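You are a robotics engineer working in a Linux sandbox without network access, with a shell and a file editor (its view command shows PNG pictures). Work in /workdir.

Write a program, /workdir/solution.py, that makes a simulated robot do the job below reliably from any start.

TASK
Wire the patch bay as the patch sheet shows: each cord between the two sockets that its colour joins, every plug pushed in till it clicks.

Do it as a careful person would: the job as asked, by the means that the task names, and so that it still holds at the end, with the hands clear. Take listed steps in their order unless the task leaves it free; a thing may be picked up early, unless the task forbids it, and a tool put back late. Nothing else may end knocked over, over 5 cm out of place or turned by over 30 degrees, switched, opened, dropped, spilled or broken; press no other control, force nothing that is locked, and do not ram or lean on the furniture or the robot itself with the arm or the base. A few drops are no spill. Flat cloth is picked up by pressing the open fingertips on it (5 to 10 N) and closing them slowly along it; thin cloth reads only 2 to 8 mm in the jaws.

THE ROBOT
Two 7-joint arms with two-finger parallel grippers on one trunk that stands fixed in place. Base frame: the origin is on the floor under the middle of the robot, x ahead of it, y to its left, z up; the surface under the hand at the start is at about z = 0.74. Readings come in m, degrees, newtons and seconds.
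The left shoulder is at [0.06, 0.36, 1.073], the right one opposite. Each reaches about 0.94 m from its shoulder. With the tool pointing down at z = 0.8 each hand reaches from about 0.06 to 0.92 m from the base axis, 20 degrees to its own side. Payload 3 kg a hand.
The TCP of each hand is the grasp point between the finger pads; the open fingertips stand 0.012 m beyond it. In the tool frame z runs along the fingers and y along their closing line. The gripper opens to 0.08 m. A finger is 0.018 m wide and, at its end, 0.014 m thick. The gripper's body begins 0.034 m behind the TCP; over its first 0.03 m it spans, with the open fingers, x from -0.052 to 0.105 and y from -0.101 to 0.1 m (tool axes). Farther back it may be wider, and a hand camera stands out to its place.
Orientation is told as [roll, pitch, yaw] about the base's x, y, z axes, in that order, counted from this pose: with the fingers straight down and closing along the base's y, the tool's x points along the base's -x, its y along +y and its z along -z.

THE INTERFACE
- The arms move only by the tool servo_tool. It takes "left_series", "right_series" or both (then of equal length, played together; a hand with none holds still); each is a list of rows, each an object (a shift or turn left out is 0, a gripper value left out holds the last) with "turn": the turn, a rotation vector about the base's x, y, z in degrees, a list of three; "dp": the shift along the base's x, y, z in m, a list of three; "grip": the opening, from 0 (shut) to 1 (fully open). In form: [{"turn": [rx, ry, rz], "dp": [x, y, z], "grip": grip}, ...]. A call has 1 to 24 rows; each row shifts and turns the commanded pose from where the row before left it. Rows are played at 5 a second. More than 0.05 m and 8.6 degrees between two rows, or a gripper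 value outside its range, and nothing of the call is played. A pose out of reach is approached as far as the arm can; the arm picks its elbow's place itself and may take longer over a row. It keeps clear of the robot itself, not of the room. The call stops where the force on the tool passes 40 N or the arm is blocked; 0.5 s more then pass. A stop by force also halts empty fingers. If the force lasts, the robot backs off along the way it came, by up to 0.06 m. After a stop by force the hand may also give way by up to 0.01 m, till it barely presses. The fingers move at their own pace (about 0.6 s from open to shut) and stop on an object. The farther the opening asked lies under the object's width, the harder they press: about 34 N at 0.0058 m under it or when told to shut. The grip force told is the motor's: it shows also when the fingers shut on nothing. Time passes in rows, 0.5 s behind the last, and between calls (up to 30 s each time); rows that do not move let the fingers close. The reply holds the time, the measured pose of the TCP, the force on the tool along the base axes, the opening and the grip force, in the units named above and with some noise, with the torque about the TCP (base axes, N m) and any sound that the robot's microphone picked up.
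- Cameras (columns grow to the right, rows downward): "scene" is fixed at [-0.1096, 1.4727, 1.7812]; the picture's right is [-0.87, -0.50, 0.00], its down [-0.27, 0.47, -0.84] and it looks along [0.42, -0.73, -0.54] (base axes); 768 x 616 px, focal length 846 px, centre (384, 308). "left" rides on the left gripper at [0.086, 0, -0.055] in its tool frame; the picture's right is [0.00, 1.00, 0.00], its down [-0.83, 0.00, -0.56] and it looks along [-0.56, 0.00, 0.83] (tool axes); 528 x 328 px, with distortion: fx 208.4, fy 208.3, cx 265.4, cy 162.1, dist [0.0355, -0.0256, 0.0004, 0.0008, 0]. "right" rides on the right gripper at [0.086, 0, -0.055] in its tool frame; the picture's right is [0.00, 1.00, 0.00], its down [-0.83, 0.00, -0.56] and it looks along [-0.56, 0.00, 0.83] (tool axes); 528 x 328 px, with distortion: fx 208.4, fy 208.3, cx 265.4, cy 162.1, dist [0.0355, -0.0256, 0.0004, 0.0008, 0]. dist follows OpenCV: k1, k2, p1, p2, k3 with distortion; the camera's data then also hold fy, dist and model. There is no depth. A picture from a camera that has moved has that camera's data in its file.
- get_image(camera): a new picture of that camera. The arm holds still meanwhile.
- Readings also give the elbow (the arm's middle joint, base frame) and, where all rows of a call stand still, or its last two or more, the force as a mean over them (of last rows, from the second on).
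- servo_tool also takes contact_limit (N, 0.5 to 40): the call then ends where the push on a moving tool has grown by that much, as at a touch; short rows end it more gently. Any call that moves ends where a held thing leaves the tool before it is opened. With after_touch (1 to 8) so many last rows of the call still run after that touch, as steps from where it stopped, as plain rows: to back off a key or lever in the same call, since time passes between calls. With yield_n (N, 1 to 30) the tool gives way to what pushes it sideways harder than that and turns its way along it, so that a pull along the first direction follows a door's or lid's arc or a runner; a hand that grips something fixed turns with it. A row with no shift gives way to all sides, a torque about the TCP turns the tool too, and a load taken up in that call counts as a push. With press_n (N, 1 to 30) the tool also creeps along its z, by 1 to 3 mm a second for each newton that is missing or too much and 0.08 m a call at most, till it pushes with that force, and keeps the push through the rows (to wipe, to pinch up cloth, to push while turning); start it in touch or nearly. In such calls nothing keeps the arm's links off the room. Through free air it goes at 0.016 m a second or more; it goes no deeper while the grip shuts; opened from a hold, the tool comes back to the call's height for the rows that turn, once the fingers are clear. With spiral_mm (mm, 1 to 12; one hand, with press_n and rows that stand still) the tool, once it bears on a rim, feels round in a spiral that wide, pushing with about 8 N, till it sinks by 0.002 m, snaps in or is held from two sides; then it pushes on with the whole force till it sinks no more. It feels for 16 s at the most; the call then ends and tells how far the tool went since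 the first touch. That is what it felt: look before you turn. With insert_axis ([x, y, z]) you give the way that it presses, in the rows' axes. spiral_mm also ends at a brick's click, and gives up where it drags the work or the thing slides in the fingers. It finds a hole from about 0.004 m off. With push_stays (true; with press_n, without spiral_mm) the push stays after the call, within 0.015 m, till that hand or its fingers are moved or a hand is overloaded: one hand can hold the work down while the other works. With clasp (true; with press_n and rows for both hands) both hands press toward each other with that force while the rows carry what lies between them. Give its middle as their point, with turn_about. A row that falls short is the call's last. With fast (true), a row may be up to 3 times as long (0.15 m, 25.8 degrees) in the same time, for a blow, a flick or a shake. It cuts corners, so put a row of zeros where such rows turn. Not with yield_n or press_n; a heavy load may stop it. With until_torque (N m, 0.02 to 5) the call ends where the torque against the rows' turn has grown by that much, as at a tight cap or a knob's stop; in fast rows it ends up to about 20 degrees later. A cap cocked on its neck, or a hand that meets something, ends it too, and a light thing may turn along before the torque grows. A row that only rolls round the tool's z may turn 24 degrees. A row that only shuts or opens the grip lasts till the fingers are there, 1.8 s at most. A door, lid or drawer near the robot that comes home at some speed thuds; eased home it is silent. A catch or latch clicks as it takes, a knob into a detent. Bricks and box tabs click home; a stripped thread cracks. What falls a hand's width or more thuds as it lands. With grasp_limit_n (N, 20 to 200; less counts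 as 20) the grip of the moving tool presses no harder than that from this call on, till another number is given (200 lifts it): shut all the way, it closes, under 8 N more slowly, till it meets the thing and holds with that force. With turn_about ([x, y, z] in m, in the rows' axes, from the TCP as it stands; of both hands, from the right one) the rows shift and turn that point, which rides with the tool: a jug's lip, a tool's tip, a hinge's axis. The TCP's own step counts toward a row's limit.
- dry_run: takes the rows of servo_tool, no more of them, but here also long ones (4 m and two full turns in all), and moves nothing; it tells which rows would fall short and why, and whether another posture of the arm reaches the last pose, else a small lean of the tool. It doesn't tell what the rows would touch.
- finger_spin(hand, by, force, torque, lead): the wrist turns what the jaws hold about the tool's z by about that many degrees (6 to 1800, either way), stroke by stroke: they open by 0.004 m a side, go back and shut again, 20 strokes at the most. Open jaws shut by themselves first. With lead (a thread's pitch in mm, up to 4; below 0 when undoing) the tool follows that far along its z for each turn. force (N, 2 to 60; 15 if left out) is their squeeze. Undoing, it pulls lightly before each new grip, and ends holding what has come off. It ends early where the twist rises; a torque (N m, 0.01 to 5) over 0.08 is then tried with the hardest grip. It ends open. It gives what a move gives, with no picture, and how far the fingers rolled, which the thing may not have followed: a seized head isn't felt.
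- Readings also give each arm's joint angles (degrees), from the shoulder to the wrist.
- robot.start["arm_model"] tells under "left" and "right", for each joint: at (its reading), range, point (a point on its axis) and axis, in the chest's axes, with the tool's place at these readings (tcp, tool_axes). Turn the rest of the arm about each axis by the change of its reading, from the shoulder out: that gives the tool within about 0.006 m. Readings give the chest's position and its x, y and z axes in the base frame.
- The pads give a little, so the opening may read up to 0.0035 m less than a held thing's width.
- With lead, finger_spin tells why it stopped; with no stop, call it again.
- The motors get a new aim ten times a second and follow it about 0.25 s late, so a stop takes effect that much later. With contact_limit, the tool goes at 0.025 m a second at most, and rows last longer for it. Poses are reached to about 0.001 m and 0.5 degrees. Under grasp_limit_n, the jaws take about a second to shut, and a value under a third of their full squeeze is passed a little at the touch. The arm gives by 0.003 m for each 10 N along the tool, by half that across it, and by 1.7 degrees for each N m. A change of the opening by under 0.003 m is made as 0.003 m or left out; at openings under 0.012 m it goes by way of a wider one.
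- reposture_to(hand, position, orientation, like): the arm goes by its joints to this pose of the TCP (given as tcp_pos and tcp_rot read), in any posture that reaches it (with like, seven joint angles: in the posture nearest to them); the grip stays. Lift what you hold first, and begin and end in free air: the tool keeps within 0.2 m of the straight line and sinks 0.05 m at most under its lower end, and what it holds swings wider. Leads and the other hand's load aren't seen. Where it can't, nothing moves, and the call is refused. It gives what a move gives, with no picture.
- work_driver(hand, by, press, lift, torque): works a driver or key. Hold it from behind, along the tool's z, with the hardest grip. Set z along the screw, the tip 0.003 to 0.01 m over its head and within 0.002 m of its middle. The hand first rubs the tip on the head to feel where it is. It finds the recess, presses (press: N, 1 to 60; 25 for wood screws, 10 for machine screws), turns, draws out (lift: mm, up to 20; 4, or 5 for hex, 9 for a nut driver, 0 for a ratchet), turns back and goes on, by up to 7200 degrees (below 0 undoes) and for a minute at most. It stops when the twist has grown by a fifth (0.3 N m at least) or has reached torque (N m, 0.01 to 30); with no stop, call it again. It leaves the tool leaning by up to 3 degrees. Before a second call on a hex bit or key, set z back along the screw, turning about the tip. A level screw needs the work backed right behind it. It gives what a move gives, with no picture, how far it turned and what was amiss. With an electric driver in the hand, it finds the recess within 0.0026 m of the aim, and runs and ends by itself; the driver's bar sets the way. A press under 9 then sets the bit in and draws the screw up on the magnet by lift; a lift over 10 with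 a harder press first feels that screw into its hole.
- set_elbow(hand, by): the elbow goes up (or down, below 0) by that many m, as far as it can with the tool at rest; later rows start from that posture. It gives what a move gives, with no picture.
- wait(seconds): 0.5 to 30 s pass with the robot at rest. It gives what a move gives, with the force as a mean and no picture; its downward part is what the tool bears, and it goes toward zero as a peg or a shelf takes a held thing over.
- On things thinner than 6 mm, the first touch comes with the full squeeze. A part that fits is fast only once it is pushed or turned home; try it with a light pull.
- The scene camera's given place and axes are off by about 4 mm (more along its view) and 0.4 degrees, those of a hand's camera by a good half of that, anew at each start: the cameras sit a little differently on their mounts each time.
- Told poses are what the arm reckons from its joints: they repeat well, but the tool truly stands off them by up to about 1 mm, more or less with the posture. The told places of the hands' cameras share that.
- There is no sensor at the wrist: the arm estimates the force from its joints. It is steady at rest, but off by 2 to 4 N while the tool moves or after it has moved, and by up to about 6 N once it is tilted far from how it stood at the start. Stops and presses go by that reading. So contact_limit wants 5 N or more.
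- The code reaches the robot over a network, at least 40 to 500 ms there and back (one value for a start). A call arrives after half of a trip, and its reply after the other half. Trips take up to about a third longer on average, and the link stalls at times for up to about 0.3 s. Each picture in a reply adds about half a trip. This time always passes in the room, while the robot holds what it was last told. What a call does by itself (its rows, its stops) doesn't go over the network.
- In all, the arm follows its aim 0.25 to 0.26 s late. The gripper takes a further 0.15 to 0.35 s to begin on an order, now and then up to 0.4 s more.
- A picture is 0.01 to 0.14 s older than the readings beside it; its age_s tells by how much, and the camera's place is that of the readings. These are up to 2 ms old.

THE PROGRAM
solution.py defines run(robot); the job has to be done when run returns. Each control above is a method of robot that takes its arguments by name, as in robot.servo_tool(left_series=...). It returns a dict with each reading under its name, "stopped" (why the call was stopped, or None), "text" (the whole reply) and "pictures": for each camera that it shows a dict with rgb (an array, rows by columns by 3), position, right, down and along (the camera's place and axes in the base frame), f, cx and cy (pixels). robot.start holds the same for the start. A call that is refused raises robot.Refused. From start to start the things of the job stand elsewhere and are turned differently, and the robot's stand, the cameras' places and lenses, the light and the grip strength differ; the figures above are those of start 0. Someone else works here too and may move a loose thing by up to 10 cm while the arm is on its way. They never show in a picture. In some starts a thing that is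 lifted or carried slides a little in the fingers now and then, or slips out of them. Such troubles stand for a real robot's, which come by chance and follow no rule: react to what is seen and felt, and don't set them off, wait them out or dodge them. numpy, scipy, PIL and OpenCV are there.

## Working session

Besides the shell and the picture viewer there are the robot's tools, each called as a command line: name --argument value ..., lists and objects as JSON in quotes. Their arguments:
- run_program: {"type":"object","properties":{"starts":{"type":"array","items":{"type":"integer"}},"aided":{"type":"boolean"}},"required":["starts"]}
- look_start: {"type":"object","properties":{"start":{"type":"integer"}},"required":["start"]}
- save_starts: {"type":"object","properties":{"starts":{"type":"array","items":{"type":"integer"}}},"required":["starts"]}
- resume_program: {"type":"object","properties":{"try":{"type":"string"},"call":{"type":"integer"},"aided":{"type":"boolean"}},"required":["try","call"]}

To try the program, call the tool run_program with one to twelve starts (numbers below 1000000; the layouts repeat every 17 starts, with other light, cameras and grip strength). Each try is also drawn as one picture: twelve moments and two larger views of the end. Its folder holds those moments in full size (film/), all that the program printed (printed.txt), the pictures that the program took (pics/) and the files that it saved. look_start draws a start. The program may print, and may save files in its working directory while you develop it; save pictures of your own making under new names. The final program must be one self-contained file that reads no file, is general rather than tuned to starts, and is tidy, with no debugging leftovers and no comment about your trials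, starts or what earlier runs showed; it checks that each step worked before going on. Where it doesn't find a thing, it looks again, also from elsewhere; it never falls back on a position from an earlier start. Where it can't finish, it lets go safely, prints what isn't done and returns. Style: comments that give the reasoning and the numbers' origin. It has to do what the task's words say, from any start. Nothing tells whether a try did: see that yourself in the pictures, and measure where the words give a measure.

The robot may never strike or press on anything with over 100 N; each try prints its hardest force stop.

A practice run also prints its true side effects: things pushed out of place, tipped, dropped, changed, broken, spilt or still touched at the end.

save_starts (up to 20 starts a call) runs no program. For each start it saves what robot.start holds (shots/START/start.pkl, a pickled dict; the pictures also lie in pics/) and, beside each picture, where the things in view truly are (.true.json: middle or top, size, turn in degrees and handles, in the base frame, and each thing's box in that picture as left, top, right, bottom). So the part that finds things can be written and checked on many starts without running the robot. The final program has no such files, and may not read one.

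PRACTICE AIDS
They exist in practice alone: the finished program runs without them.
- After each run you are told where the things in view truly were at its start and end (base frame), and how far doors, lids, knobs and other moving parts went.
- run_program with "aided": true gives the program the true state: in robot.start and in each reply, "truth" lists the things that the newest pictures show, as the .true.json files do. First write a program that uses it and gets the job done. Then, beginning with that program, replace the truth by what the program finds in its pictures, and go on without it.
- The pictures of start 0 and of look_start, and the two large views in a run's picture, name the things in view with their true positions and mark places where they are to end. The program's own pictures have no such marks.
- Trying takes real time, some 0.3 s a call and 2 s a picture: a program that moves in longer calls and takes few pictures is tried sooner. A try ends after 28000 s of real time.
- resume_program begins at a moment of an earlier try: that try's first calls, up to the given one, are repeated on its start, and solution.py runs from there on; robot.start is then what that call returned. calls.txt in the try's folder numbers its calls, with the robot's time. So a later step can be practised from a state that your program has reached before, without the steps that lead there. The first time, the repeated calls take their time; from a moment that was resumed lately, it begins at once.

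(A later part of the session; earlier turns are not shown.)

```bash
cd /workdir; cat src/60_plan.py
```

```text
# ---------------------------------------------------------------------------
# Planning grasps and insertions
# ---------------------------------------------------------------------------
# A plug is held at a slant between the fingertips, so that its cord passes the palm. Stood upright over a socket,
# the hand then leans by that same slant. It is counted negative where the cord leaves on the camera's side; only
# then is the camera uppermost at the socket, and clear of the bay.

GOOD_SLANTS = (-58, -66, -74)                 # under 56 the camera would touch the table, over 76 the hand the bay
SLANTS = (*GOOD_SLANTS, -90, 50, 70, 90, 110)  # the others serve only to lift the cord
STEEP_SLANT = -46             # taken once a socket has the pin, where the hand would come too close
LEAN = {BACK: 105, FRONT: 0}  # which way a hand leans at a socket: out along the row, or towards the robot
TAKING_YAWS = {BACK: (36, 100), FRONT: (-198, -100)}       # of the left hand at a hanging plug, short of the wrist's ends
GRIP_AT = -0.011              # far back on the barrel, which keeps the hand high over the bay
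OPENINGS = (0.028, 0.021)     # round a 0.014 barrel; the narrow one fits between close neighbours
PINCH_AT, PINCH_OPENING = TAIL - 0.011, 0.014     # on the cord, half a finger's width behind the plug
DETENT = 0.01                 # how far short of home a pin meets the socket's spring
HOVER = PIN_LENGTH + 0.01     # over its seat, a plug's tip clears the bay and a cord that lies on it
STAND_OFF = 0.055             # where the last look is taken before the fingers go down


class Plan:
    def __init__(self, hand, pose, cost, **details):
        self.hand, self.pose, self.cost = hand, pose, cost
        self.__dict__.update(details)


def cheapest(plans):
    return min((p for p in plans if p and np.isfinite(p.cost)), key=lambda p: p.cost, default=None)


def tightness(clearance):
    return np.where(clearance < 0.002, np.inf, (np.maximum(0.014 - clearance, 0) / 0.008) ** 2)


def in_hand(pose, plug):
    axes = tool_axes(pose[3:])
    return Plug(plug.colour, (plug.middle - pose[:3]) @ axes, plug.pin @ axes)


def slant_of(held):
    return np.degrees(np.arctan2(held.pin[0], held.pin[2]))


def holding(held, middles, yaws):
    """Hand poses that stand the held plug upright with its middle at the given places."""
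    angles = np.stack([yaws, np.full(np.shape(yaws), -slant_of(held)), np.zeros(np.shape(yaws))], -1)
    return np.concatenate([middles - tool_axes(angles) @ held.middle, angles], -1)


def leaning(hand, held, inward):
    """The yaw at which a hand with an upright plug leans `inward` degrees round from the robot towards its own side."""
    return wrist_range(hand, -SIDE[hand] * inward + 180 * (slant_of(held) < 0))


def caught_cords(room, plug, poses, opening):
    """Per pose: how many points of other cords lie under or between the fingertips. The pins shine like white cord."""
    jaws = [box((-0.012, 0.012), (0, opening / 2 + 0.0145), (-0.012, 0.02))]
    count = np.zeros(len(poses))
    for colour, points in room.cords.items():
        if colour != plug.colour:
            gap = off_axis(points, plug)
            near = points[(gap < 0.04) & (gap > (0.012 if colour == "white" else 0.004))]
            count += (distances(in_tool(poses, near), jaws) < 0.001).sum(1)
    return count


def plan_grasps(room, hand, arm, plug, pinch=False):
    """The best grasp at each slant. A pinch takes the cord instead, where a plug has no room beside it."""
    top = unit(UP - plug.pin[2] * plug.pin + 1e-6)
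    outs, axes, slants = [], [], []
    for roll, slant in itertools.product(range(0, 360, 15), (-90, 90) if pinch else SLANTS):
        out = turn(plug.pin, roll) @ top
        sine, cosine = np.sin(np.radians(abs(slant))), np.cos(np.radians(slant))
        x, z = np.sign(slant) * (sine * plug.pin + cosine * out), cosine * plug.pin - sine * out
        if z[2] < -0.6 and out[2] > -0.2 and abs(np.cross(z, x)[2]) < 0.55:
            outs.append(out), axes.append(np.c_[x, np.cross(z, x), z]), slants.append(slant)
    if not outs:
        return []
    outs, slants = np.array(outs), np.array(slants)
    # Taken square on, the pads lie evenly about the TCP; slanted, they reach further forward.
    on_axis = as_pose(hand, plug.at(np.where(np.abs(slants) < 80, GRIP_AT, PINCH_AT if pinch else -0.003)), np.array(axes))
    plans = []
    for opening in (PINCH_OPENING,) if pinch else OPENINGS:
        # The fingertips stay 0.7 mm over the table, which leaves the plug's axis up to 9 mm beyond the TCP.
        sunk = TABLE + 0.0007 - lowest_point(on_axis, hand_boxes(opening)[:1])
        offset = np.maximum(sunk / np.maximum(outs[:, 2], 0.05), 0.003)
        poses = shifted(on_axis, offset[:, None] * outs)
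        way = [shifted(poses, step * outs) for step in (0, 0.02, STAND_OFF)] + [shifted(poses, STAND_OFF * outs + 0.05 * UP)]
        caught = caught_cords(room, plug, poses, opening)
        shared = caught >= 3      # 0.015 m of another cord: it may come along
        cost = (tightness(np.min([room.clearance(p, opening) for p in way], 0)) + arm.strain(poses)
                + room.brushing(poses, opening, plug) + 0.5 * room.brushing(way[2], opening, plug)
                + np.where(offset < 0.0098, np.maximum(offset - 0.0085, 0) / 0.001, np.inf)
                + 0.7 * caught + 4 * shared + (poses[:, 5] / 25) ** 2 + 0.8 * (opening != OPENINGS[0]))
        plans += [Plan(hand, poses[i], cost[i], plug=plug, out=outs[i], opening=opening, slant=slants[i], pinch=pinch,
                       shared=shared[i]) for i in range(len(poses))]
    return [best for slant in SLANTS if (best := cheapest(p for p in plans if p.slant == slant))]


def plan_hanging_grasp(room, hand, arm, plug, cord, row, slants):
    """The grasp on a hanging plug, which the lightest touch on its wavy cord would push away. The hand comes in
    off-centre, and if need be askew, so that its camera passes beside the cord; closing sets the plug straight.
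    The cord has to pass on the side of the other hand, or it would later be led across the camera and hook on it."""
    tilt, side = Rotation.align_vectors([plug.pin], [-UP])[0].as_matrix(), SIDE[hand]
    ways, holds, costs = [], [], []
    for slant, extra, offset, skew in itertools.product(slants, range(-30, 61, 15), (0.008, 0.015, 0.022), (0, 8, 16)):
        held = ideal_hold(plug.colour, slant)
        yaw = leaning(hand, held, LEAN[row]) - side * extra
        axes = tilt @ tool_axes(np.array([yaw, -slant, 0]))
        out = np.cross(plug.pin, axes[:, 1])
        axes = turn(out, side * skew) @ axes
        level = axes[:, 1] - plug.pin * axes[2, 1] / plug.pin[2]      # the way that a finger pushes the hanging plug
        pose = as_pose(hand, plug.at(GRIP_AT + FIT_SHORT) - axes @ held.at(GRIP_AT) - side * offset * level, axes)
        if pose[4] < 40 or not TAKING_YAWS[row][0] < side * pose[3] < TAKING_YAWS[row][1]:
            continue
        ways.append([shifted(pose, back * out) for back in (0.075, 0.05, 0.025, 0.0125, 0)])
        holds.append(held)
        # At the least slant the cord runs up right by the camera; a hand pitched much less pushes the plug away.
        costs.append(0.5 * slants[slant] + (slant == GOOD_SLANTS[0]) + (max(52 - pose[4], 0) / 8) ** 2
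                     + (extra / 45) ** 2 + (offset / 0.025) ** 2 + (skew / 12) ** 2 + (pose[5] / 25) ** 2)
    if not ways:
        return None
    poses, shape = np.reshape(ways, (-1, 6)), np.shape(ways)[:2]
    local = in_tool(poses, cord)
    local[..., 1] = np.maximum(side * local[..., 1], 0)
    gaps = distances(local, hand_boxes(FULL_OPENING)[3:]).min(1).reshape(shape).min(1)
    costs = (costs + np.where(gaps < 0.005, np.inf, (np.maximum(0.02 - gaps, 0) / 0.005) ** 2)
             + arm.strain(poses).reshape(shape).mean(1) + tightness(room.clearance(poses, FULL_OPENING).reshape(shape).min(1))
             + room.brushing(poses, FULL_OPENING).reshape(shape).max(1))
    return cheapest(Plan(hand, way[-1], cost, start=way[0], held=held, gap=gap) for way, held, cost, gap in zip(ways, holds, costs, gaps))


def ideal_hold(colour, slant):
    """A plug in the tool frame, its axis 0.004 m beyond the TCP, where the pads have most of its barrel."""
    sine, cosine = np.sin(np.radians(slant)), np.cos(np.radians(slant))
    pin = np.array([sine, 0, cosine])
    return Plug(colour, -GRIP_AT * pin + 0.004 * np.array([cosine, 0, -sine]), pin)


def plan_insertion(room, hand, arm, held, socket):
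    """The hand's best pose with the held plug seated, and whether it has to take a steeper hold halfway."""
    if not GOOD_SLANTS[-1] - 5 < slant_of(held) < 0:
        return None
    extras = np.arange(-22.5 if socket[0] == BACK else -45, 61, 7.5)
    yaws = leaning(hand, held, LEAN[socket[0]] + extras)
    seat = room.bay.socket(socket) + SHOULDER * UP
    poses = holding(held, seat, yaws)
    above = shifted(poses, HOVER * UP)
    cost = (arm.strain(np.r_[poses, above]).reshape(2, -1).mean(0) + (extras / 40) ** 2
            + room.brushing(poses, OPENINGS[1]) + 0.5 * room.brushing(above, OPENINGS[1]))
    hovering, seated, halfway, steep = (room.clearance(p, OPENINGS[1]) for p in (
        above, poses, shifted(poses, DETENT * UP), holding(ideal_hold(held.colour, STEEP_SLANT), seat, yaws)))
    costs = {False: cost + tightness(np.minimum(hovering, seated)),
             True: cost + tightness(np.min([hovering, halfway, steep], 0)) + 1}
    plan = cheapest(Plan(hand, pose, c, socket=socket, regrip=regrip) for regrip in costs for pose, c in zip(poses, costs[regrip]))
    if plan:
        plan.way_in = plan_way_in(room, arm, plan.pose)
    return plan


def lean_of(pose):
    """The level direction from a socket to the hand that holds a plug upright over it."""
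    return unit(tool_axes(pose[3:])[:, 2] * [-1, -1, 0])


def free_side(pose):
    """That direction, but never backwards: reach is short there, and the sheet near."""
    return unit(np.minimum(lean_of(pose), [0, 1, 0]))


def plan_way_in(room, arm, seated):
    """The pose from which the hand comes level to a socket, on the side that it leans to, which is free of plugs.
    From there it pushes the other cords aside; from above it would press them down over the socket."""
    poses = shifted(seated, HOVER * UP + np.outer(np.arange(0.04, 0.15, 0.02), free_side(seated)))
    good = np.cumprod(np.isfinite(arm.strain(poses)) & (room.clearance(poses, OPENINGS[1]) > 0.005))
    # An arch may lean 0.08 m out of the plane of its plugs.
    near = distances(in_tool(poses, room.arches), hand_boxes(OPENINGS[1])).min(1, initial=1) < 0.08
    return poses[min(near.sum(), max(good.sum() - 1, 0))]


class HoleSearch:
    """How likely the hole is at each offset of the hand: along its lean, across it, and in height. The jaws centre a
    plug, so it is least sure along the lean, where it may have slid or swung in the fingers."""

    def __init__(self):
        self.offsets = 0.0005 * grid(*[np.arange(-count, count + 1) for count in (40, 6, 20)])
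        self.belief = np.exp(-np.abs(self.offsets / [0.003, 0.0008, 0.002]).sum(3))

    def likeliest(self):
        belief = ndimage.gaussian_filter(self.belief, 1.5)            # the hand lands within about 0.7 mm
        level = np.unravel_index(belief.sum(2).argmax(), belief.shape[:2])
        return self.offsets[level][belief[level].argmax()]

    def learn(self, landing):
        """The tip came to rest at that offset; returns the chance that it is in the hole. Within 0.001 m it slips in,
        and may then jam at any depth. Further off it rests on the hole's edge, on the nut or, lower, on the case."""
        apart = np.linalg.norm(self.offsets[..., :2] - landing[:2], axis=3)
        depth = self.offsets[..., 2] - landing[2]
        enters = np.interp(apart, (0.0006, 0.0016), (0.95, 0))
        surface = np.interp(apart, (0.001, PIN, 0.008, 0.008 + PIN), (0.001, 0, 0, 0.003))
        inside = 0.4 * enters * (depth > PIN)                         # its round tip can't jam any sooner
        outside = (1 - enters) * (np.exp(-(depth - surface) ** 2 / 0.0006 ** 2) + 0.004 * (depth < 0.004))
        chance = (self.belief * inside).sum() / ((self.belief * (inside + outside)).sum() + 1e-30)
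        self.belief = ndimage.gaussian_filter(self.belief * (inside + outside), 0.6) + 1e-30     # a touch shifts the plug
        self.belief /= self.belief.max()
        return chance


def working_order(wiring):
    """[(colour, first socket, second socket)]. A hand needs room on one side of a socket, so the back row is filled
    from the middle outward, and each cord's back plug goes in before its front plug."""
    cords = [(colour, *sorted(ends)) for colour, ends in wiring.items()]
    return sorted(cords, key=lambda cord: (cord[1][0], abs(cord[1][1] - (COLUMNS - 1) / 2), cord[1][1]))
```

```bash
cd /workdir; cat src/40_plug.py
```

```text
# ---------------------------------------------------------------------------
# Plugs
# ---------------------------------------------------------------------------

# Places along a plug, from the middle of its barrel towards the tip.
TIP, RING, SHOULDER, HEEL, TAIL = 0.045, 0.0356, 0.016, -0.016, -0.028       # RING is the pin's black insulator
PIN_LENGTH, SEATED_HEIGHT = TIP - SHOULDER, SHOULDER - TAIL
BARREL, PIN = 0.007, 0.0032                   # radii
FIT_SHORT = 0.002                             # blur rounds the shoulder off, so a fitted outline lies this far back
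LYING = TABLE + BARREL                        # height of a plug's axis when it lies flat
TABLE_EXTENT = ((0.28, 1.0), (-0.85, 0.85))   # where plugs are looked for


class Plug:
    def __init__(self, colour, middle, pin, score=1.0):
        self.colour, self.middle, self.pin, self.score = colour, np.asarray(middle, float), unit(pin), score

    def at(self, along):
        return self.middle + np.multiply.outer(along, self.pin)


def local_median(grey, size):
    return cv2.medianBlur(np.clip(grey * 128, 0, 255).astype(np.uint8), size) / np.float32(128)


def table_brightness(view, grey, bare):
    """The table's grey round each pixel: a median over 0.07 m, which plugs and cords don't sway but shadows do."""
    size = 2 * int(np.clip(0.035 * view.focal[0] / (view.place[2] - TABLE), 15, 60)) + 1
    chequer = np.indices(grey.shape).sum(0) % 2 * 2           # as many lows as highs leave a median as it is
    median = local_median(np.where(bare, grey, chequer), size)
    enough = cv2.blur(bare.astype(np.float32), (size, size)) > 0.15
    return np.where(enough, np.clip(median, 0.45, 2), 1).astype(np.float32)


def add_evidence(view, bay, sheet):
    """Give the view a map for each colour: +1 on that colour, -1 off it, 0 where the picture can't tell."""
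    rgb = balanced(view)
    shares = colour_shares(rgb)
    coloured = np.minimum(sum(shares[colour] for colour in HUES), 1)
    _, y, z = np.moveaxis(view.on_plane(sheet, 0), 2, 0)
    known = (view.free > 0) & ~((np.abs(y) < SHEET_HALF_WIDTH + 0.005) & (z > SHEET_SPAN[0]) & (z < SHEET_SPAN[1]))
    top = np.abs(view.on_plane(bay, 2)[..., :2])
    case = (top < BAY_HALF + 0.002).all(2)
    # The label strips and the sockets' rings are as light as a white plug.
    printed = case & ((np.abs(top[..., 0] - np.mean(LABEL_BAND)) < np.ptp(LABEL_BAND) / 2 + 0.002)
                      | (np.hypot(top[..., 0] - ROW_GAP / 2, top[..., 1] % PITCH - PITCH / 2) < 0.009))
    view.grey = rgb.mean(2)
    table = table_brightness(view, view.grey, known & ~case & (coloured < 0.2) & (view.grey > 0.45))
    table[case] = 0.55                        # over the dark case, white in shade stands out as well
    # White is 1.6 times as light as the table on top, and about 1.2 times towards its flanks.
    shares["white"] = np.clip((view.grey / table - 1.05) / 0.3, 0, 1) * shares["grey"]
    view.evidence = {}
    for colour in COLOURS:
        share = shares[colour]
        covered = np.clip(coloured - (share if colour in HUES else 0), 0, 1)      # another cord may lie on top
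        signed = (2 * share - 1 + covered) * (known if colour in HUES else known & ~printed)
        view.evidence[colour] = cv2.GaussianBlur(np.clip(signed, -1, 1).astype(np.float32), (0, 0), 0.6)
    view.coloured, view.known = coloured, known.astype(np.float32)


WHITE_LIFT = 0.0035
# The outline of barrel and cone as (place along the plug, radius).
FLANK = np.array([(s, BARREL) for s in np.linspace(0.014, -0.014, 7)]
                 + [(-0.0185, 0.0052), (-0.022, 0.0043), (-0.0255, 0.0035)])


def outline_score(views, colour, middles, pins):
    """How well plugs at these poses match the pictures: about 0.8 for a plug, 0.35 for bare cord."""
    total = weight = 0
    along, radius = FLANK.T
    shown = middles
    if colour == "white":         # only its lit upper side stands out from the table
        shown, radius = middles + WHITE_LIFT * (UP - pins[:, 2:] * pins), radius * 0.92
    for view in views:
        sight = shown - view.place
        distance = np.linalg.norm(sight, axis=1, keepdims=True)
        sight = sight / distance
        end_on = (sight * pins).sum(1, keepdims=True)
        across = unit(np.cross(pins, sight))
        ahead = unit(pins - end_on * sight)                       # the pin's direction in the picture
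        rim = np.cross(across, pins) * -np.sign(end_on)           # the side of the shoulder that shows foremost
        margin = np.maximum(1.3 * distance / view.focal[0], 0.001)
        axis = shown[:, None] + along[:, None] * pins[:, None]
        inside, outside = [axis[:, ::2]], []
        for side in (1, -1):
            inside.append(axis + side * (radius - margin)[..., None] * across[:, None])
            outside.append(axis + side * (radius + margin)[..., None] * across[:, None])
            for spread in (0.7, 0.8, 0.9):
                edge = shown + SHOULDER * pins + radius[0] * (side * spread * across + np.sqrt(1 - spread ** 2) * rim)
                inside.append((edge - margin * ahead - side * 0.5 * margin * across)[:, None])
                outside.append((edge + margin * ahead)[:, None])
        inside, outside = np.concatenate(inside, 1), np.concatenate(outside, 1)
        values = view.look_up(view.evidence[colour], np.concatenate([inside, outside], 1))
        count = inside.shape[1]
        nearness = 1 / distance.mean()                            # a nearer picture tells more
        total = total + nearness * (values[:, :count].mean(1) - values[:, count:].mean(1)) / 2
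        weight += nearness
    slope = np.abs(pins[:, 2])
    lowest = np.minimum(middles[:, 2] - SHOULDER * slope - BARREL * np.sqrt(1 - np.minimum(slope, 1) ** 2),
                        middles[:, 2] + TIP * pins[:, 2])
    return total / weight - 30 * np.maximum(TABLE - 0.001 - lowest, 0)


def pin_score(views, plug):
    """0 to 1: a bare metal pin stands out ahead of the barrel, and ends at the tip."""
    scores = []
    for view in views:
        across = unit(np.cross(plug.pin, plug.middle - view.place))
        axis = plug.at(np.r_[np.linspace(0.021, 0.033, 5), 0.041, np.linspace(0.051, 0.057, 3)])
        strip = axis[:, None] + np.array([-6, -2, -1, 0, 1, 2, 6])[:, None] * 0.001 * across
        if view.look_up(view.known, axis).mean() < 0.7:
            continue
        grey = view.look_up(view.grey, strip)
        contrast = np.minimum(*[np.abs(grey[:, 1:-1] - grey[:, [k]]).max(1) for k in (0, -1)])
        metal = np.clip(contrast / 0.25 - 0.3, 0, 1) * (1 - view.look_up(view.coloured, axis))
        scores.append(metal[:6].mean() * (1 - 0.7 * metal[6:].min()))
    return np.mean(scores) if scores else 0.5


def climb(score, start, spread, samples=160):
    """The best parameters near `start`: sample round the estimate, move to the best eighth, and narrow in."""
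    random = np.random.default_rng(0)
    mean, spread = np.array(start, float), np.diag(spread)
    for _ in range(8):
        trials = mean + random.standard_normal((samples, len(mean))) @ spread
        best = trials[np.argsort(-score(trials))[:20]]
        steps, mean = best - (mean + best.mean(0)) / 2, best.mean(0)
        spread = np.linalg.cholesky(steps.T @ steps / len(best) * 1.2 + 1e-14 * np.eye(len(mean))).T
    return mean


def refine(views, plug, shift, tilt, level=False):
    """The best pose nearby; with `level` the plug keeps its height and slope."""
    def score(poses):
        return outline_score(views, plug.colour, poses[:, :3], unit(poses[:, 3:]))

    pose = climb(score, np.r_[plug.middle, plug.pin], np.outer([shift, tilt], [1, 1, not level]).ravel())
    return Plug(plug.colour, pose[:3], pose[3:], score(pose[None])[0])


def settle(views, plug):
    """The refined pose; flat on the table if that fits about as well, since two pictures tell a slope only to 5 degrees."""
    plug = refine(views, plug, 0.003, 0.2)
    if plug.middle[2] < LYING + 0.007 and abs(plug.pin[2]) < 0.35:
        flat = refine(views, Plug(plug.colour, [*plug.middle[:2], LYING], plug.pin * [1, 1, 0]), 0.002, 0.05, level=True)
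        if flat.score > plug.score - 0.035:
            return flat
    return plug


def barrel_seeds(views, colour):
    """Points where the colour is too thick for a cord in one picture and also shows in the others."""
    soft = [cv2.GaussianBlur(view.evidence[colour], (0, 0), 1.5) for view in views]
    heights = np.arange(LYING, TABLE + 0.2, 0.002)
    seeds = []
    for view, image in zip(views, soft):
        thickness = cv2.distanceTransform((view.evidence[colour] > 0).astype(np.uint8), cv2.DIST_L2, 5)
        thickness = cv2.GaussianBlur(thickness, (0, 0), 1.5)
        peaks = np.argwhere((thickness == ndimage.maximum_filter(thickness, 9)) & (thickness > 1.5))
        for v, u in peaks[np.argsort(-thickness[tuple(peaks.T)])][:40]:
            points = np.array([view.at_height([u, v], z) for z in heights])
            radius = thickness[v, u] * ((points - view.place) @ view.axes[2]) / view.focal[0]
            fits = (radius > 0.003) & (radius < 0.011) & (points[:, 2] < view.place[2] - 0.05)
            for axis, (low, high) in enumerate(TABLE_EXTENT):
                fits &= (points[:, axis] > low) & (points[:, axis] < high)
            support = sum(other.look_up(values, points) for other, values in zip(views, soft) if other is not view)
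            support = np.where(fits, support - 2 * (heights - LYING), -9)
            if support.max() > 0.3:
                seeds.append((support.max() + 200 * radius[support.argmax()], points[support.argmax()]))
    kept = []
    for _, point in sorted(seeds, key=lambda seed: -seed[0]):
        if all(np.linalg.norm(point - other) > 0.014 for other in kept):
            kept.append(point)
    return kept[:8]


def sphere(count):
    z = np.linspace(-1, 1, count)
    angle = np.arange(count) * np.pi * (3 - np.sqrt(5))
    return np.c_[np.sqrt(1 - z * z) * np.cos(angle), np.sqrt(1 - z * z) * np.sin(angle), z]


def showing(views, colour, point):
    """The views in which a plug at this point would be in sight."""
    around = point + 0.015 * sphere(12)
    return [view for view in views if np.abs(view.look_up(view.evidence[colour], around)).mean() > 0.35]


def find_plugs(views, colour):
    """The plugs of a colour that at least two of the views show, the best match first."""
    directions = sphere(400)
    plugs = []
    for seed in barrel_seeds(views, colour):
        seen = showing(views, colour, seed)
        if len(seen) < 2 or any(np.linalg.norm(p.at([0.008, -0.008, -0.02]) - seed, axis=1).min() < 0.009 for p in plugs):
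            continue
        pins = np.tile(directions, (3, 1))
        middles = seed + np.repeat([-0.006, 0, 0.006], len(directions))[:, None] * pins
        best = outline_score(seen, colour, middles, pins).argmax()
        first = settle(seen, Plug(colour, middles[best], pins[best]))
        # Barrel and cone are nearly alike end for end, so the other way round gets its own try.
        both = [first, settle(seen, Plug(colour, first.at(-0.004), -first.pin))]
        for plug in both:
            plug.score += 0.3 * (pin_score(seen, plug) - 1)
        plug = max(both, key=lambda p: p.score)
        if plug.score > 0.3:
            plugs.append(plug)
    plugs.sort(key=lambda p: -p.score)
    return [p for i, p in enumerate(plugs) if all(np.linalg.norm(p.middle - q.middle) > 0.012 for q in plugs[:i])]


def find_hanging_white(views, spot):
    """Hanging, a white barrel is as grey as the table. What shows is its dark pin and the lit rim of its heel."""
    maps = []
    for view in views:
        ratio = cv2.GaussianBlur(view.grey, (0, 0), 0.6) / np.maximum(local_median(view.grey, 25), 0.6)
        plain = view.known * (1 - view.coloured) * (ndimage.minimum_filter(local_median(view.grey, 15), 9) > 0.65)
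        maps.append([np.float32(plain * np.clip(x, 0, 1)) for x in ((0.9 - ratio) / 0.35, (ratio - 1.03) / 0.25)])
        view.evidence["white"] = np.float32(plain * np.clip(np.abs(ratio - 1) / 0.1 - 0.5, -0.5, 0.4))    # its faint cord

    def score(poses):
        middles, pins, total = poses[:, None, :3], unit(poses[:, None, 3:]), 0
        for view, (dark, light) in zip(views, maps):
            sight = unit(middles - view.place)
            across = unit(np.cross(pins, sight))
            near = np.cross(pins, across)
            hidden = BARREL * np.abs((sight * pins).sum(2) / (sight * near).sum(2))[..., None]    # by the barrel's rim
            root, tip = middles + (SHOULDER + hidden) * pins, middles + TIP * pins
            bar = root + np.linspace(0.1, 0.9, 6)[:, None] * (tip - root)
            around = [bar + 1.6 * PIN * across, bar - 1.6 * PIN * across, root - 0.002 * pins, tip + 0.003 * pins]
            arc = np.radians(np.linspace(-80, 80, 7))[:, None]
            rim = middles + HEEL * pins + 0.0062 * (np.cos(arc) * near + np.sin(arc) * across)
            total = total + view.look_up(dark, bar).mean(1) - sum(view.look_up(dark, p).mean(1) for p in around) / 3
            total = total + (view.look_up(light, rim) - view.look_up(light, rim + 0.004 * pins)).mean(1)
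        return total / (1.5 * len(views))

    # Where both pictures are dark the pin may be. Behind a kink in the cord it hangs up to 65 degrees off plumb.
    points = spot + grid(*[np.arange(-0.09, 0.09, 0.003)] * 2, np.arange(-0.055, 0.06, 0.003))
    darkness = np.min([view.look_up(cv2.GaussianBlur(dark, (0, 0), 2), points) for view, (dark, _) in zip(views, maps)], 0)
    peaks = np.where(darkness == ndimage.maximum_filter(darkness, 7), darkness, 0)
    pins, fits = np.tile(sphere(3000)[:870], (5, 1)), []
    for point in points.reshape(-1, 3)[np.argsort(-peaks.ravel())[:5]]:
        poses = np.c_[point - np.repeat(np.linspace(0.027, 0.043, 5), 870)[:, None] * pins, pins]
        fits.append(climb(score, poses[score(poses).argmax()], np.repeat([0.0015, 0.04], 3)))
    pose = fits[score(np.array(fits)).argmax()]
    return Plug("white", pose[:3], pose[3:], score(pose[None])[0])


def plug_shows(view, colour, mouth):
    """Whether the foot of a barrel of that colour stands right on a socket. White is judged higher up, where it has
    the dark case behind it instead of the socket's ring."""
    near = unit((view.place - mouth) * [1, 1, 0])
    heights = np.linspace(0.002, 0.007, 4) + 0.011 * (colour == "white")
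    face = grid([0.9 * BARREL], [-0.003, 0, 0.003], heights) @ np.array([near, np.cross(UP, near), UP])
    return view.look_up(view.evidence[colour], mouth + face).mean() > 0.2


def off_axis(points, plug):
    """Distance of points from the plug's axis, between its tail and its tip."""
    along = np.clip((points - plug.middle) @ plug.pin, TAIL, TIP)
    return np.linalg.norm(points - plug.at(along), axis=1)


def follow_cord(views, plug):
    """The first 0.2 m of a hanging plug's cord, step by step: where the pictures show it, else towards plumb."""
    soft = [cv2.GaussianBlur(view.evidence[plug.colour], (0, 0), 1.2) for view in views]
    bends = 0.1 * grid(*[np.arange(-4, 5)] * 3).reshape(-1, 3)
    points, onward = [plug.at(TAIL)], -plug.pin
    for _ in range(25):
        ways = unit(onward + bends)
        seen = sum(view.look_up(image, points[-1] + 0.008 * ways) for view, image in zip(views, soft))
        plumb = unit(np.r_[(plug.middle - points[-1])[:2], 0.08])
        best = ways[(seen - (bends ** 2).sum(1) + 2 * ways @ plumb).argmax()]
        points.append(points[-1] + 0.008 * best)
        onward = unit(onward + best)
    return np.array(points)


def trace_cords(first, second):
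    """{colour: points in space, about 5 mm apart}: each pixel is put at the lowest height where both views agree."""
    heights = TABLE + np.arange(0, 0.27, 0.002)
    cords = {}
    for colour in COLOURS:
        pixels = np.argwhere(first.evidence[colour][::2, ::2] > 0.3)[:, ::-1] * 2
        if len(pixels) == 0:
            continue
        pixels = pixels[::1 + len(pixels) // 1500]
        rays = first.rays(pixels)
        rays = rays[rays[:, 2] < -0.4]
        points = first.place + rays[:, None] * ((heights - first.place[2]) / rays[:, 2:])[..., None]
        agree = second.look_up(second.evidence[colour], points) > 0.2
        begun = np.cumsum(agree, 1) > 0
        run = agree & (np.cumsum(begun & ~agree, 1) == 0)
        found = (run.sum(1) > 0) & (run.sum(1) < 25)          # a long run: the cord lies along the baseline
        points = (points * run[..., None]).sum(1)[found] / run.sum(1)[found, None]
        for axis, (low, high) in enumerate(TABLE_EXTENT):
            points = points[(points[:, axis] > low) & (points[:, axis] < high)]
        cords[colour] = points[np.unique(np.round(points / 0.005), axis=0, return_index=True)[1]]
    return cords
```

```bash
cd /workdir; cat src/50_arm.py; cat dev/wrap.py; cat dev/s.sh; cat dev/data.py
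```

```text
# ---------------------------------------------------------------------------
# What the arm can reach, and what the hand would touch
# ---------------------------------------------------------------------------

REST = np.array([0.0, -10.0, 0.0, 135.0, 0.0, 55.0, 0.0])    # joint angles with the hand ahead of its shoulder


class Arm:
    """The arm's joints, worked for many poses at once."""

    def __init__(self, start, hand):
        model, chest = start["arm_model"][hand], np.array(start["chest axes"])
        self.zero = np.array(model["at"])
        self.low, self.high = np.array(model["range"]).T
        self.points = start["chest position"] + np.array(model["point"]) @ chest
        self.joint_axes = unit(np.array(model["axis"]) @ chest)
        self.tcp, self.tool = tool_pose(start, hand)
        _, _, tcp, tool = self.forward(REST[None])
        self.rest_pose = as_pose(hand, tcp[0], tool[0])

    def forward(self, joints):
        rotation, offset = np.tile(np.eye(3), (len(joints), 1, 1)), np.zeros((len(joints), 3))
        points, axes = [], []
        for point, axis, angle in zip(self.points, self.joint_axes, np.radians(joints - self.zero).T):
            points.append(rotation @ point + offset)
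            axes.append(rotation @ axis)
            rotation = rotation @ Rotation.from_rotvec(angle[:, None] * axis).as_matrix()
            offset = points[-1] - rotation @ point
        return np.stack(points, 1), np.stack(axes, 1), rotation @ self.tcp + offset, rotation @ self.tool

    def towards(self, joints, goals, pull=0.0):
        """One step of the least joint motion, as the arm takes it. Returns joint angles, their places and the miss in m."""
        points, axes, tcp, tool = self.forward(joints)
        twist = Rotation.from_matrix(tool_axes(goals[:, 3:]) @ tool.transpose(0, 2, 1)).as_rotvec()
        error = np.c_[goals[:, :3] - tcp, 0.3 * twist]            # a radian counts as 0.3 m
        jacobian = np.concatenate([np.cross(axes, tcp[:, None] - points), 0.3 * axes], 2)
        inverse = jacobian @ np.linalg.inv(jacobian.transpose(0, 2, 1) @ jacobian + 2e-4 * np.eye(6))
        to_rest = pull * np.radians(REST - joints)
        step = to_rest + np.einsum("nji,ni->nj", inverse, error - np.einsum("nj,nji->ni", to_rest, jacobian))
        return np.clip(joints + np.clip(np.degrees(step), -20, 20), self.low, self.high), points, np.linalg.norm(error, axis=1)

    def postures(self, poses):
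        """The plain posture for each pose, reached straight from rest."""
        joints = np.tile(REST, (len(poses), 1))
        for share in np.r_[np.linspace(0, 1, 13)[1:], np.ones(8)]:
            joints, points, miss = self.towards(joints, self.rest_pose + share * (poses - self.rest_pose), 0.1 * (share < 1))
        return joints, points, miss

    def cramp(self, joints):
        """0 for an easy posture, growing near the joints' limits."""
        margin = np.minimum(joints - self.low, self.high - joints)
        margin[:, 3] = np.minimum(margin[:, 3], joints[:, 3] - 35)        # the elbow is straight at 27 degrees
        return (np.maximum(1 - margin / 25, 0) ** 2).sum(1) * 4

    def strain(self, poses):
        """A cost for each pose, infinite where it is out of reach or the wrist's bulk would come down on the bay."""
        joints, points, miss = self.postures(poses)
        cost = self.cramp(joints) + (joints[:, 4] / 100) ** 2
        return np.where((miss < 0.003) & (points[:, 4, 2] > BAY_TOP + 0.085), cost, np.inf)

    def follow(self, joints, ways):
        """For each of several ways from the present posture: the worst miss, and a cost for the worst posture on it."""
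        joints, worst_miss, worst = np.tile(joints, (len(ways), 1)), 0, 0
        stops = np.swapaxes(ways, 0, 1)
        for goals in np.concatenate([np.linspace(here, goal, 16) for here, goal in zip(stops, stops[1:])]):
            joints, _, miss = self.towards(self.towards(joints, goals)[0], goals)
            worst_miss = np.maximum(worst_miss, miss)
            worst = np.maximum(worst, self.cramp(joints) + np.clip(1 - joints[:, 5] / 12, 0, 2) ** 2)
        return worst_miss, worst + 5 * (joints[:, 5] < 0)


def box(x, y, z, tilt=0):
    """A part of the hand from its extents in the tool frame; each has its mirror image in y."""
    low, high = np.array([x, y, z]).T
    return (low + high) / 2, (high - low) / 2, turn([0, 1, 0], tilt)


def hand_boxes(opening):
    """The fingertips first. From the data sheet, and from touching the table at several tilts."""
    gap = opening / 2
    return [box((-0.009, 0.009), (gap, gap + 0.0145), (-0.008, 0.012)),
            box((-0.0095, 0.0095), (gap + 0.005, gap + 0.021), (-0.018, -0.008)),
            box((-0.0105, 0.0105), (gap + 0.008, gap + 0.027), (-0.036, -0.018)),
            box((-0.02, 0.02), (0, 0.102), (-0.1, -0.034)),                       # body
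            box((-0.029, 0.029), (0, 0.05), (-0.11, -0.065)),                     # where it thickens to its mount
            box((-0.052, 0), (0, 0.018), (-0.08, -0.043)),                        # the block opposite the camera
            box((0.081, 0.105), (0, 0.013), (-0.078, -0.053), tilt=-34),          # camera
            box((0.02, 0.09), (0, 0.007), (-0.089, -0.079), tilt=-20),            # its bracket
            box((-0.04, 0.04), (0, 0.092), (-0.155, -0.108)),                     # guide handle and cable
            box((-0.046, 0.046), (0, 0.046), (-0.26, -0.1))]                      # wrist


def in_tool(poses, points):
    """Coordinates of every point in the tool frame of every pose."""
    return ((points - poses[:, None, :3]) @ tool_axes(poses[:, 3:])).astype(np.float32)


def distances(local, boxes):
    """Distance of tool-frame points from the nearest of the boxes."""
    local = np.stack([local[..., 0], np.abs(local[..., 1]), local[..., 2]], -1)
    nearest = np.full(local.shape[:-1], np.inf, np.float32)
    for middle, half, axes in boxes:
        beyond = np.abs((local - middle.astype(np.float32)) @ axes.astype(np.float32)) - half.astype(np.float32)
        np.maximum(beyond, 0, out=beyond)
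        np.minimum(nearest, np.einsum("...i,...i", beyond, beyond), out=nearest)
    return np.sqrt(nearest)


def lowest_point(poses, boxes):
    corners = np.concatenate([middle + (grid(*[(-1, 1)] * 3).reshape(-1, 3) * half) @ axes.T
                              for middle, half, axes in boxes])
    corners = np.r_[corners, corners * [1, -1, 1]]
    return poses[:, 2] + (tool_axes(poses[:, 3:])[:, 2] @ corners.T).min(1)


def arch(first, second):
    """Points 0.01 m apart on a cord between two seated plugs: it stands up as half an ellipse, 0.16 m high."""
    angles = np.linspace(0, np.pi, 37)[:, None]
    return (first + second) / 2 + np.cos(angles) * (first - second) / 2 + (SEATED_HEIGHT + 0.16 * np.sin(angles)) * UP


class Room:
    """Rigid things that the hand must keep off, and loose ones that it had better not brush."""

    def __init__(self, bay, sheet, seated, loose=(), cords=()):
        case = grid(np.linspace(-1, 1, 14), np.linspace(-1, 1, 38), [0]).reshape(-1, 3) * [*BAY_HALF, 0]
        rim = case[(np.abs(case[:, :2]) > BAY_HALF - 1e-4).any(1)]
        face = grid([0], np.linspace(-1, 1, 22) * SHEET_HALF_WIDTH, np.linspace(*SHEET_SPAN, 16)).reshape(-1, 3)
        brackets = [(x, y * (BAY_HALF[1] + 0.01), -0.04) for x in (-0.012, 0.012) for y in (1, -1)]
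        gland = [(BAY_HALF[0] + x, -0.135, -0.025) for x in (0.01, 0.03)]         # where the bay's own cable leaves
        parts = [(bay.world(np.r_[case, rim - 0.015 * UP, rim - 0.03 * UP]), 0), (sheet.world(face), 0.012),
                 (bay.world(brackets), 0.012), (bay.world(gland), 0.018)]
        parts += [(bay.socket(s) + np.outer(np.arange(0.005, SEATED_HEIGHT + 0.002, 0.008), UP), BARREL) for s in seated]
        self.rigid = np.concatenate([points for points, _ in parts])
        self.radii = np.concatenate([np.full(len(points), radius) for points, radius in parts])
        self.arches = np.concatenate([np.zeros((0, 3))] + [arch(bay.socket(a), bay.socket(b)) for a, b in
                                                           itertools.combinations(seated, 2) if seated[a] == seated[b]])
        self.bay, self.loose, self.cords = bay, loose, dict(cords)

    def clearance(self, poses, opening):
        """Least distance of the hand from anything rigid; the fingertips may go down to the table."""
        boxes = hand_boxes(opening)
        near = np.linalg.norm(self.rigid - poses[:, :3].mean(0), axis=1) < 0.3 + np.ptp(poses[:, :3], axis=0).max()
        gaps = distances(in_tool(poses, self.rigid[near]), boxes) - self.radii[near]
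        return np.minimum(gaps.min(1, initial=1), lowest_point(poses, boxes[1:]) - TABLE)

    def brushing(self, poses, opening, besides=None):
        """A cost for the cords and loose plugs that the hand would push aside."""
        boxes = hand_boxes(opening)
        # An arch gives way easily at its top, less so just over a plug.
        depth = np.maximum(1 - distances(in_tool(poses, self.arches), boxes) / 0.01, 0)
        cost = depth @ (0.015 / (self.arches[:, 2] - BAY_TOP - SEATED_HEIGHT + 0.02))
        soft = np.concatenate([np.zeros((0, 3)), *self.cords.values()])
        soft = soft[np.linalg.norm(soft - poses[:, :3].mean(0), axis=1) < 0.25]
        if besides:
            soft = soft[off_axis(soft, besides) > 0.012]
        cost += 0.3 * np.sqrt((distances(in_tool(poses, soft), boxes) < 0.003).sum(1))
        for plug in self.loose:
            if not besides or np.linalg.norm(plug.middle - besides.middle) > 0.008:
                gaps = distances(in_tool(poses, plug.at(np.linspace(HEEL, TIP, 9))), boxes)
                cost += np.maximum(np.r_[[BARREL] * 5, [PIN] * 4] + 0.003 - gaps, 0).max(1) / 0.002
        return cost


# ---- development wrapper (not part of the final program) ----
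import pickle as _pk, time as _time, traceback as _tb
np.set_printoptions(precision=4, suppress=True, linewidth=250)
_LOG = []; _R = [None]
def _fmt(x):
    if isinstance(x, (float, np.floating)): return '%.3g' % x
    if isinstance(x, np.ndarray): return '[' + ' '.join('%.4f' % v if abs(v) < 1 else '%.1f' % v for v in x.ravel()) + ']'
    if isinstance(x, (list, tuple)): return '(' + ', '.join(map(_fmt, x)) + ')'
    return str(x)
def note(*a):
    _R[0].out.write('#%d t%.0f ' % (len(_LOG), _R[0].t) + ' '.join(map(_fmt, a)) + '\n'); _R[0].out.flush()
def tag(rig, hand, tag, held):
    rig.robot.tag(tag, held); r = rig.robot.last
    if 'truth' in r:
        tcp, T = tool_pose(rig.reading, hand); mine = tcp + T @ held.at(0.008); A = np.c_[held.pin, [0, 1, 0], np.cross([0, 1, 0], held.pin)]
        for t in r['truth']:
            if t['name'] == held.colour + ' cord plug' and np.linalg.norm(mine - t['centre']) < .025:
                note('  true', tag, np.round((t['centre'] - mine) @ T @ A * 1e3, 1), t.get('tilt'), round(angle_between(T @ held.pin, -UP)))
def truth(rig, colour, spot):
    for t in rig.robot.last.get('truth', []):
        if t['name'] == colour + ' cord plug' and np.linalg.norm(spot - t['centre']) < .15: note('  is', np.array(t['centre']) - spot, t.get('tilt'))
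def peek(rig, hand, name, held):
    rig.picture(hand); tag(rig, hand, name, held)
    if name == 'hover': scene(rig)
def scene(rig): rig.robot.get_image(camera="scene")
_LIMIT = 12; _N = [0]
class _Abort(Exception): pass
class _Rec:
    def __init__(s, robot):
        s.robot, s.start, s.Refused, s.t = robot, robot.start, robot.Refused, 0
        s.out = open('notes.txt', 'w'); s.f = open('log.pkl', 'wb'); _pk.dump(('start', {}, dict(robot.start)), s.f)
    def tag(s, tag, held): _pk.dump(('tag', dict(tag=tag, colour=held.colour, middle=held.middle, pin=held.pin), {}), s.f); s.f.flush()
    def __getattr__(s, name):
        def call(**k):
            r = s.last = getattr(s.robot, name)(**k); _LOG.append(name); s.t = r.get('time', s.t)
            if s.t > 2600: raise _Abort()
            d = dict(r); d.pop('text', None) if name != 'dry_run' else None
            d['pictures'] = {c: dict(p, rgb=cv2.imencode('.png', p['rgb'])[1]) for c, p in r.get('pictures', {}).items()}
            _pk.dump((name, k, d), s.f); s.f.flush()
            if name == 'servo_tool' and (r['stopped'] or r.get('heard')) and 'press_n' not in k and not (k.get('contact_limit') in (8, 28, 31) and 'as much as' in str(r['stopped'])): note('  stop/sound', r['stopped'], r.get('heard'))
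            return r
        return call
_run = run; _print = print
def print(*a):
    note('PRINT', *a); _N[0] += str(a[0]).startswith('Trying')
    if not str(a[0]).startswith('Trying'): _print(*a)
    if _N[0] > _LIMIT: raise _Abort()
def run(robot):
    _R[0] = _Rec(robot); t = _time.time()
    try: _run(_R[0])
    except _Abort: _print('aborted')
    except Exception: note(_tb.format_exc()); raise
    finally: note('real %.0f s' % (_time.time() - t))
#!/bin/bash
# short notes: dev/s.sh run [exclude]
sed 's/the force on the tool changed by as much as was asked; the commanded pose now lies on the row.s line, as far along as the tool got/LIM/; s/PRINT Trying again: //; s/stopped in row/r/; s/stop.sound//; s/the commanded pose is now the measured one//' /workdir/runs/$1/notes.txt | grep -v -E "None snap|did not arrive \(r |${2:-peck|grip|close|hanging \(}" | sed -E 's/([0-9]\.[0-9]{3})[0-9]/\1/g; s/\.000//g' | cut -c1-${W:-170}
import pickle,glob,os,sys
import numpy as np, cv2
np.set_printoptions(precision=4,suppress=True,linewidth=170)
def source(upto='99'):
    g={}
    exec(compile(''.join(open(f).read() for f in sorted(glob.glob('/workdir/src/*.py')) if os.path.basename(f)[:2]<=upto),'sol','exec'),g); return g
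from scipy.spatial.transform import Rotation
def survey(s,G):
    d=glob.glob(f'/workdir/runs/00[67]_start{s}')[0]; out=[]
    st=pickle.load(open(f'/workdir/shots/{s}/start.pkl','rb'))
    for f in sorted(glob.glob(d+'/shot*.pkl')):
        p=pickle.load(open(f,'rb')); h=p['cam']
        v0=G['View'](st['pictures'][h],h,st,np.zeros(6)); v=G['View'](p,h,st,np.zeros(6))
        T=v.axes.T@v0.axes@v0.tool; t=v.place+v.axes.T@v0.axes@(v0.tcp-v0.place)
        rd={h+'_tcp_pos':t,h+'_tcp_rot':Rotation.from_matrix(T@G['FINGERS_DOWN']).as_euler('xyz',degrees=True),h+'_gripper_width':0.08}
        v=G['View'](p,h,rd,np.zeros(6)); v.tag=p['tag']; v.truth=p['read']['truth']; out.append(v)
    return out
def save(name,rgb): cv2.imwrite('/workdir/v/'+name+'.png',np.clip(rgb,0,255).astype(np.uint8)[:,:,::-1])
def tile(ims,cols):
    ims=list(ims)
    while len(ims)%cols: ims.append(np.zeros_like(ims[0]))
    return np.vstack([np.hstack(ims[i:i+cols]) for i in range(0,len(ims),cols)])
class Log:
    """calls[i] = (name, args, reply) numbered as in notes.txt; tags[i] = tag dict of picture i"""
    def __init__(s,run):
        s.dir=glob.glob(f'/workdir/runs/{run}*')[0]; s.calls=[]; s.tags={}
        with open(s.dir+'/log.pkl','rb') as f:
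            while True:
                try: c=pickle.load(f)
                except Exception: break
                if c[0]=='tag': s.tags[len(s.calls)-1]=c[1]
                else: s.calls.append(c)
    def pic(s,i):
        c,p=next(iter(s.calls[i][2]['pictures'].items())); return c,dict(p,rgb=cv2.imdecode(p['rgb'],1))
    def pics(s,a=1,b=10**6): return [i for i in range(max(a,1),min(b+1,len(s.calls))) if s.calls[i][0]=='get_image']
    def reading(s,i):
        while 'left_tcp_pos' not in s.calls[i][2]: i-=1
        return s.calls[i][2]
    def view(s,i,G,mounts=None):
        c,p=s.pic(i); return G['View'](p,c,s.reading(i),mounts[c] if mounts else np.zeros(6))
    def job(s,G):
        """replay the survey"""
        class Fake:
            start=s.calls[0][2]; Refused=KeyError; n=0
            def __getattr__(f,name):
                def call(**k):
                    f.n+=1; nm,a,r=s.calls[f.n]
                    assert nm==name,(f.n,nm,name)
                    return dict(r,pictures={c:dict(p,rgb=cv2.imdecode(p['rgb'],1)) for c,p in r['pictures'].items()})
                return call
            def tag(f,*a): pass
        j=G['Job'](Fake()); j.survey(); return j
def bulk(G,arm,q):
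    """spheres (centres, radii, names) of forearm and wrist"""
    P,A,tcp,T=[x[0] for x in arm.forward(np.asarray(q,float)[None])]
    el,w=P[3],P[5]; f=A[4]*np.sign(A[4]@(w-el)); z=T[:,2]; a7=tcp+z*((w-tcp)@z)
    C=[w-f*t for t in np.linspace(.2,.38,5)]+[w-f*t+A[5]*.085 for t in np.linspace(0,.2,7)]+[w+A[5]*t for t in (.04,0.0)]+[(w+a7)/2,a7-z*.01,a7+z*.04]
    return np.array(C),np.array([.06]*5+list(np.linspace(.066,.04,7))+[.055]*2+[.05,.048,.064]),['fore']*5+['plate']*7+['wrist']*5,tcp,T
def arm_gap(G,arms,q,w):
    B={h:bulk(G,arms[h],q[h]) for h in arms}; best=(9,'')
    d=np.linalg.norm(B['left'][0][:,None]-B['right'][0],axis=2)-B['left'][1][:,None]-B['right'][1]; best=(d.min(),'arms')
    for h,o in(('left','right'),('right','left')):
        C,R,N,_,_=B[h]; boxes=G['hand_boxes'](w[o])
        d=G['distances']((C-B[o][3])@B[o][4],boxes)-R; best=min(best,(d.min(),h[0]+N[d.argmin()]))
        pts=np.concatenate([m+(G['grid']((-1,1),(-1,0,1),(-1,1)).reshape(-1,3)*hf)@ax.T for m,hf,ax in G['hand_boxes'](w[h])]); pts=np.r_[pts,pts*[1,-1,1]]
        best=min(best,(G['distances']((pts@B[h][4].T+B[h][3]-B[o][3])@B[o][4],boxes).min(),'hands'))
    return best
def state(run,G,L=None):
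    """(bay, sheet, mounts, wiring) of a run, cached"""
    f=f'/workdir/dev/cache/{run}.pkl'; os.makedirs('/workdir/dev/cache',exist_ok=True)
    if not os.path.exists(f):
        G['note']=lambda*a:0; j=(L or Log(run)).job(G)
        pickle.dump((j.bay.origin,j.bay.yaw,j.sheet.__dict__,j.rig.mounts,j.wiring),open(f,'wb'))
    o,y,sd,m,w=pickle.load(open(f,'rb')); s=G['Sheet'].__new__(G['Sheet']); s.__dict__.update(sd)
    return G['Bay'](*o,y),s,m,w
def notes(run):
    import re
    return [(int(m[1]),m[2]) for l in open(f'/workdir/runs/{run}/notes.txt') if (m:=re.match(r'#(\d+) t\d+ (.*)',l))]
```

```bash
cd /workdir; for d in runs/023_*; do echo "== $d"; grep -h "Trying again\|come out\|All cords\|Not wired" $d/printed.txt | cut -c1-120; done
```

```text
== runs/023_start52
All cords are wired.
== runs/023_start53
All cords are wired.
== runs/023_start55
All cords are wired.
== runs/023_start56
All cords are wired.
== runs/023_start57
All cords are wired.
== runs/023_start58
== runs/023_start59
All cords are wired.
== runs/023_start61
== runs/023_start63
All cords are wired.
== runs/023_start64
== runs/023_start65
All cords are wired.
== runs/023_start66
All cords are wired.
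```

```bash
cd /workdir; for d in runs/023_*; do echo "== $d $(tail -2 $d/notes.txt | head -1 | cut -d' ' -f1-2)"; grep -h "PRINT\|snag\|swing\|stray" $d/notes.txt | sed 's/PRINT Trying again: //' | grep -v "All cords" | cut -c1-130; done
```

```text
== runs/023_start52 #510 t1448
#112 t282 the blue cord hangs in the hand's way.
#133 t342 the blue cord hangs in the hand's way.
== runs/023_start53 #426 t1065
#310 t746 swing left [161.2 17.2 -133.9 113.2 -1.4 77.8 86.5] [0.7169 -13.2 29.6 113.0 -7.4 78.4 90.8]
== runs/023_start55 #428 t1176
== runs/023_start56 #419 t1046
== runs/023_start57 #427 t1129
#116 t256 the blue plug was not seen hanging still.
== runs/023_start58 
#49 t87 the green plug was not seen hanging still.
== runs/023_start59 #497 t1260
#150 t337 the blue cord hangs in the hand's way.
== runs/023_start61 #783 t1633
#215 t486 the white plug was not seen hanging still.
#444 t1053 the fingers met something on their way to the orange plug.
#464 t1089 the left hand missed the orange plug.
#490 t1136 stray right [0.6292 -0.3264 1.0 -0.1000 27.8 -0.1000] ([0.5175 -0.3237 1.0 238.6 -16.0 -0.0000], [0.5175 -0.3237 0.8097
#490 t1136 the right arm's joints would throw it off its way.
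#558 t1247 the orange plug is no longer where it was.
#572 t1276 the orange plug is no longer where it was.
#618 t1353 the orange plug is no longer where it was.
#633 t1386 the orange plug is no longer where it was.
#663 t1439 there is no room to take the orange plug.
#675 t1461 the orange plug is no longer where it was.
#744 t1565 the orange plug is no longer where it was.
#754 t1585 there is no room to take a orange plug.
#783 t1633 there is no room to take the orange plug.
== runs/023_start63 #452 t1105
== runs/023_start64 #676 t1131
#57 t101 the green plug slipped out of the left hand.
#64 t120 the green plug slipped out of the right hand.
#123 t220 no loose green plug was found.
#179 t306 no loose green plug was found.
#234 t400 no loose green plug was found.
#289 t491 no loose green plug was found.
#344 t586 no loose green plug was found.
#400 t675 no loose green plug was found.
#455 t767 no loose green plug was found.
#511 t861 no loose green plug was found.
#566 t953 no loose green plug was found.
#621 t1042 no loose green plug was found.
#676 t1131 no loose green plug was found.
== runs/023_start65 #512 t1209
== runs/023_start66 #558 t1386
#185 t405 stray left [0.4000 0.1498 0.9298 -179.9 19.8 0.2000] ([0.4000 0.1498 0.9500 -178.0 2.9 0.0000], [0.3658 0.1498 1.2 -178.
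#185 t405 the left arm's joints would throw it off its way.
#185 t405 stray left [0.4000 0.1498 0.9298 -179.9 19.8 0.2000] ([0.4000 0.1498 0.9500 -178.0 2.9 0.0000], [0.3568 0.1498 1.2 -178.
#185 t405 the left arm's joints would throw it off its way.
#185 t405 stray left [0.4000 0.1498 0.9298 -179.9 19.8 0.2000] ([0.4000 0.1498 0.9500 -178.0 2.9 0.0000], [0.3600 0.1498 1.2 -178.
#185 t405 the left arm's joints would throw it off its way.
#185 t405 stray left [0.4000 0.1498 0.9298 -179.9 19.8 0.2000] ([0.4000 0.1498 0.9500 -178.0 2.9 0.0000], [0.3587 0.1498 1.2 -170.
#185 t405 the left arm's joints would throw it off its way.
#190 t418 swing left [46.8 27.2 -19.6 122.3 -163.5 -33.1 15.4] [24.5 5.8 6.7 156.2 -1.6 18.1 -147.1]
```

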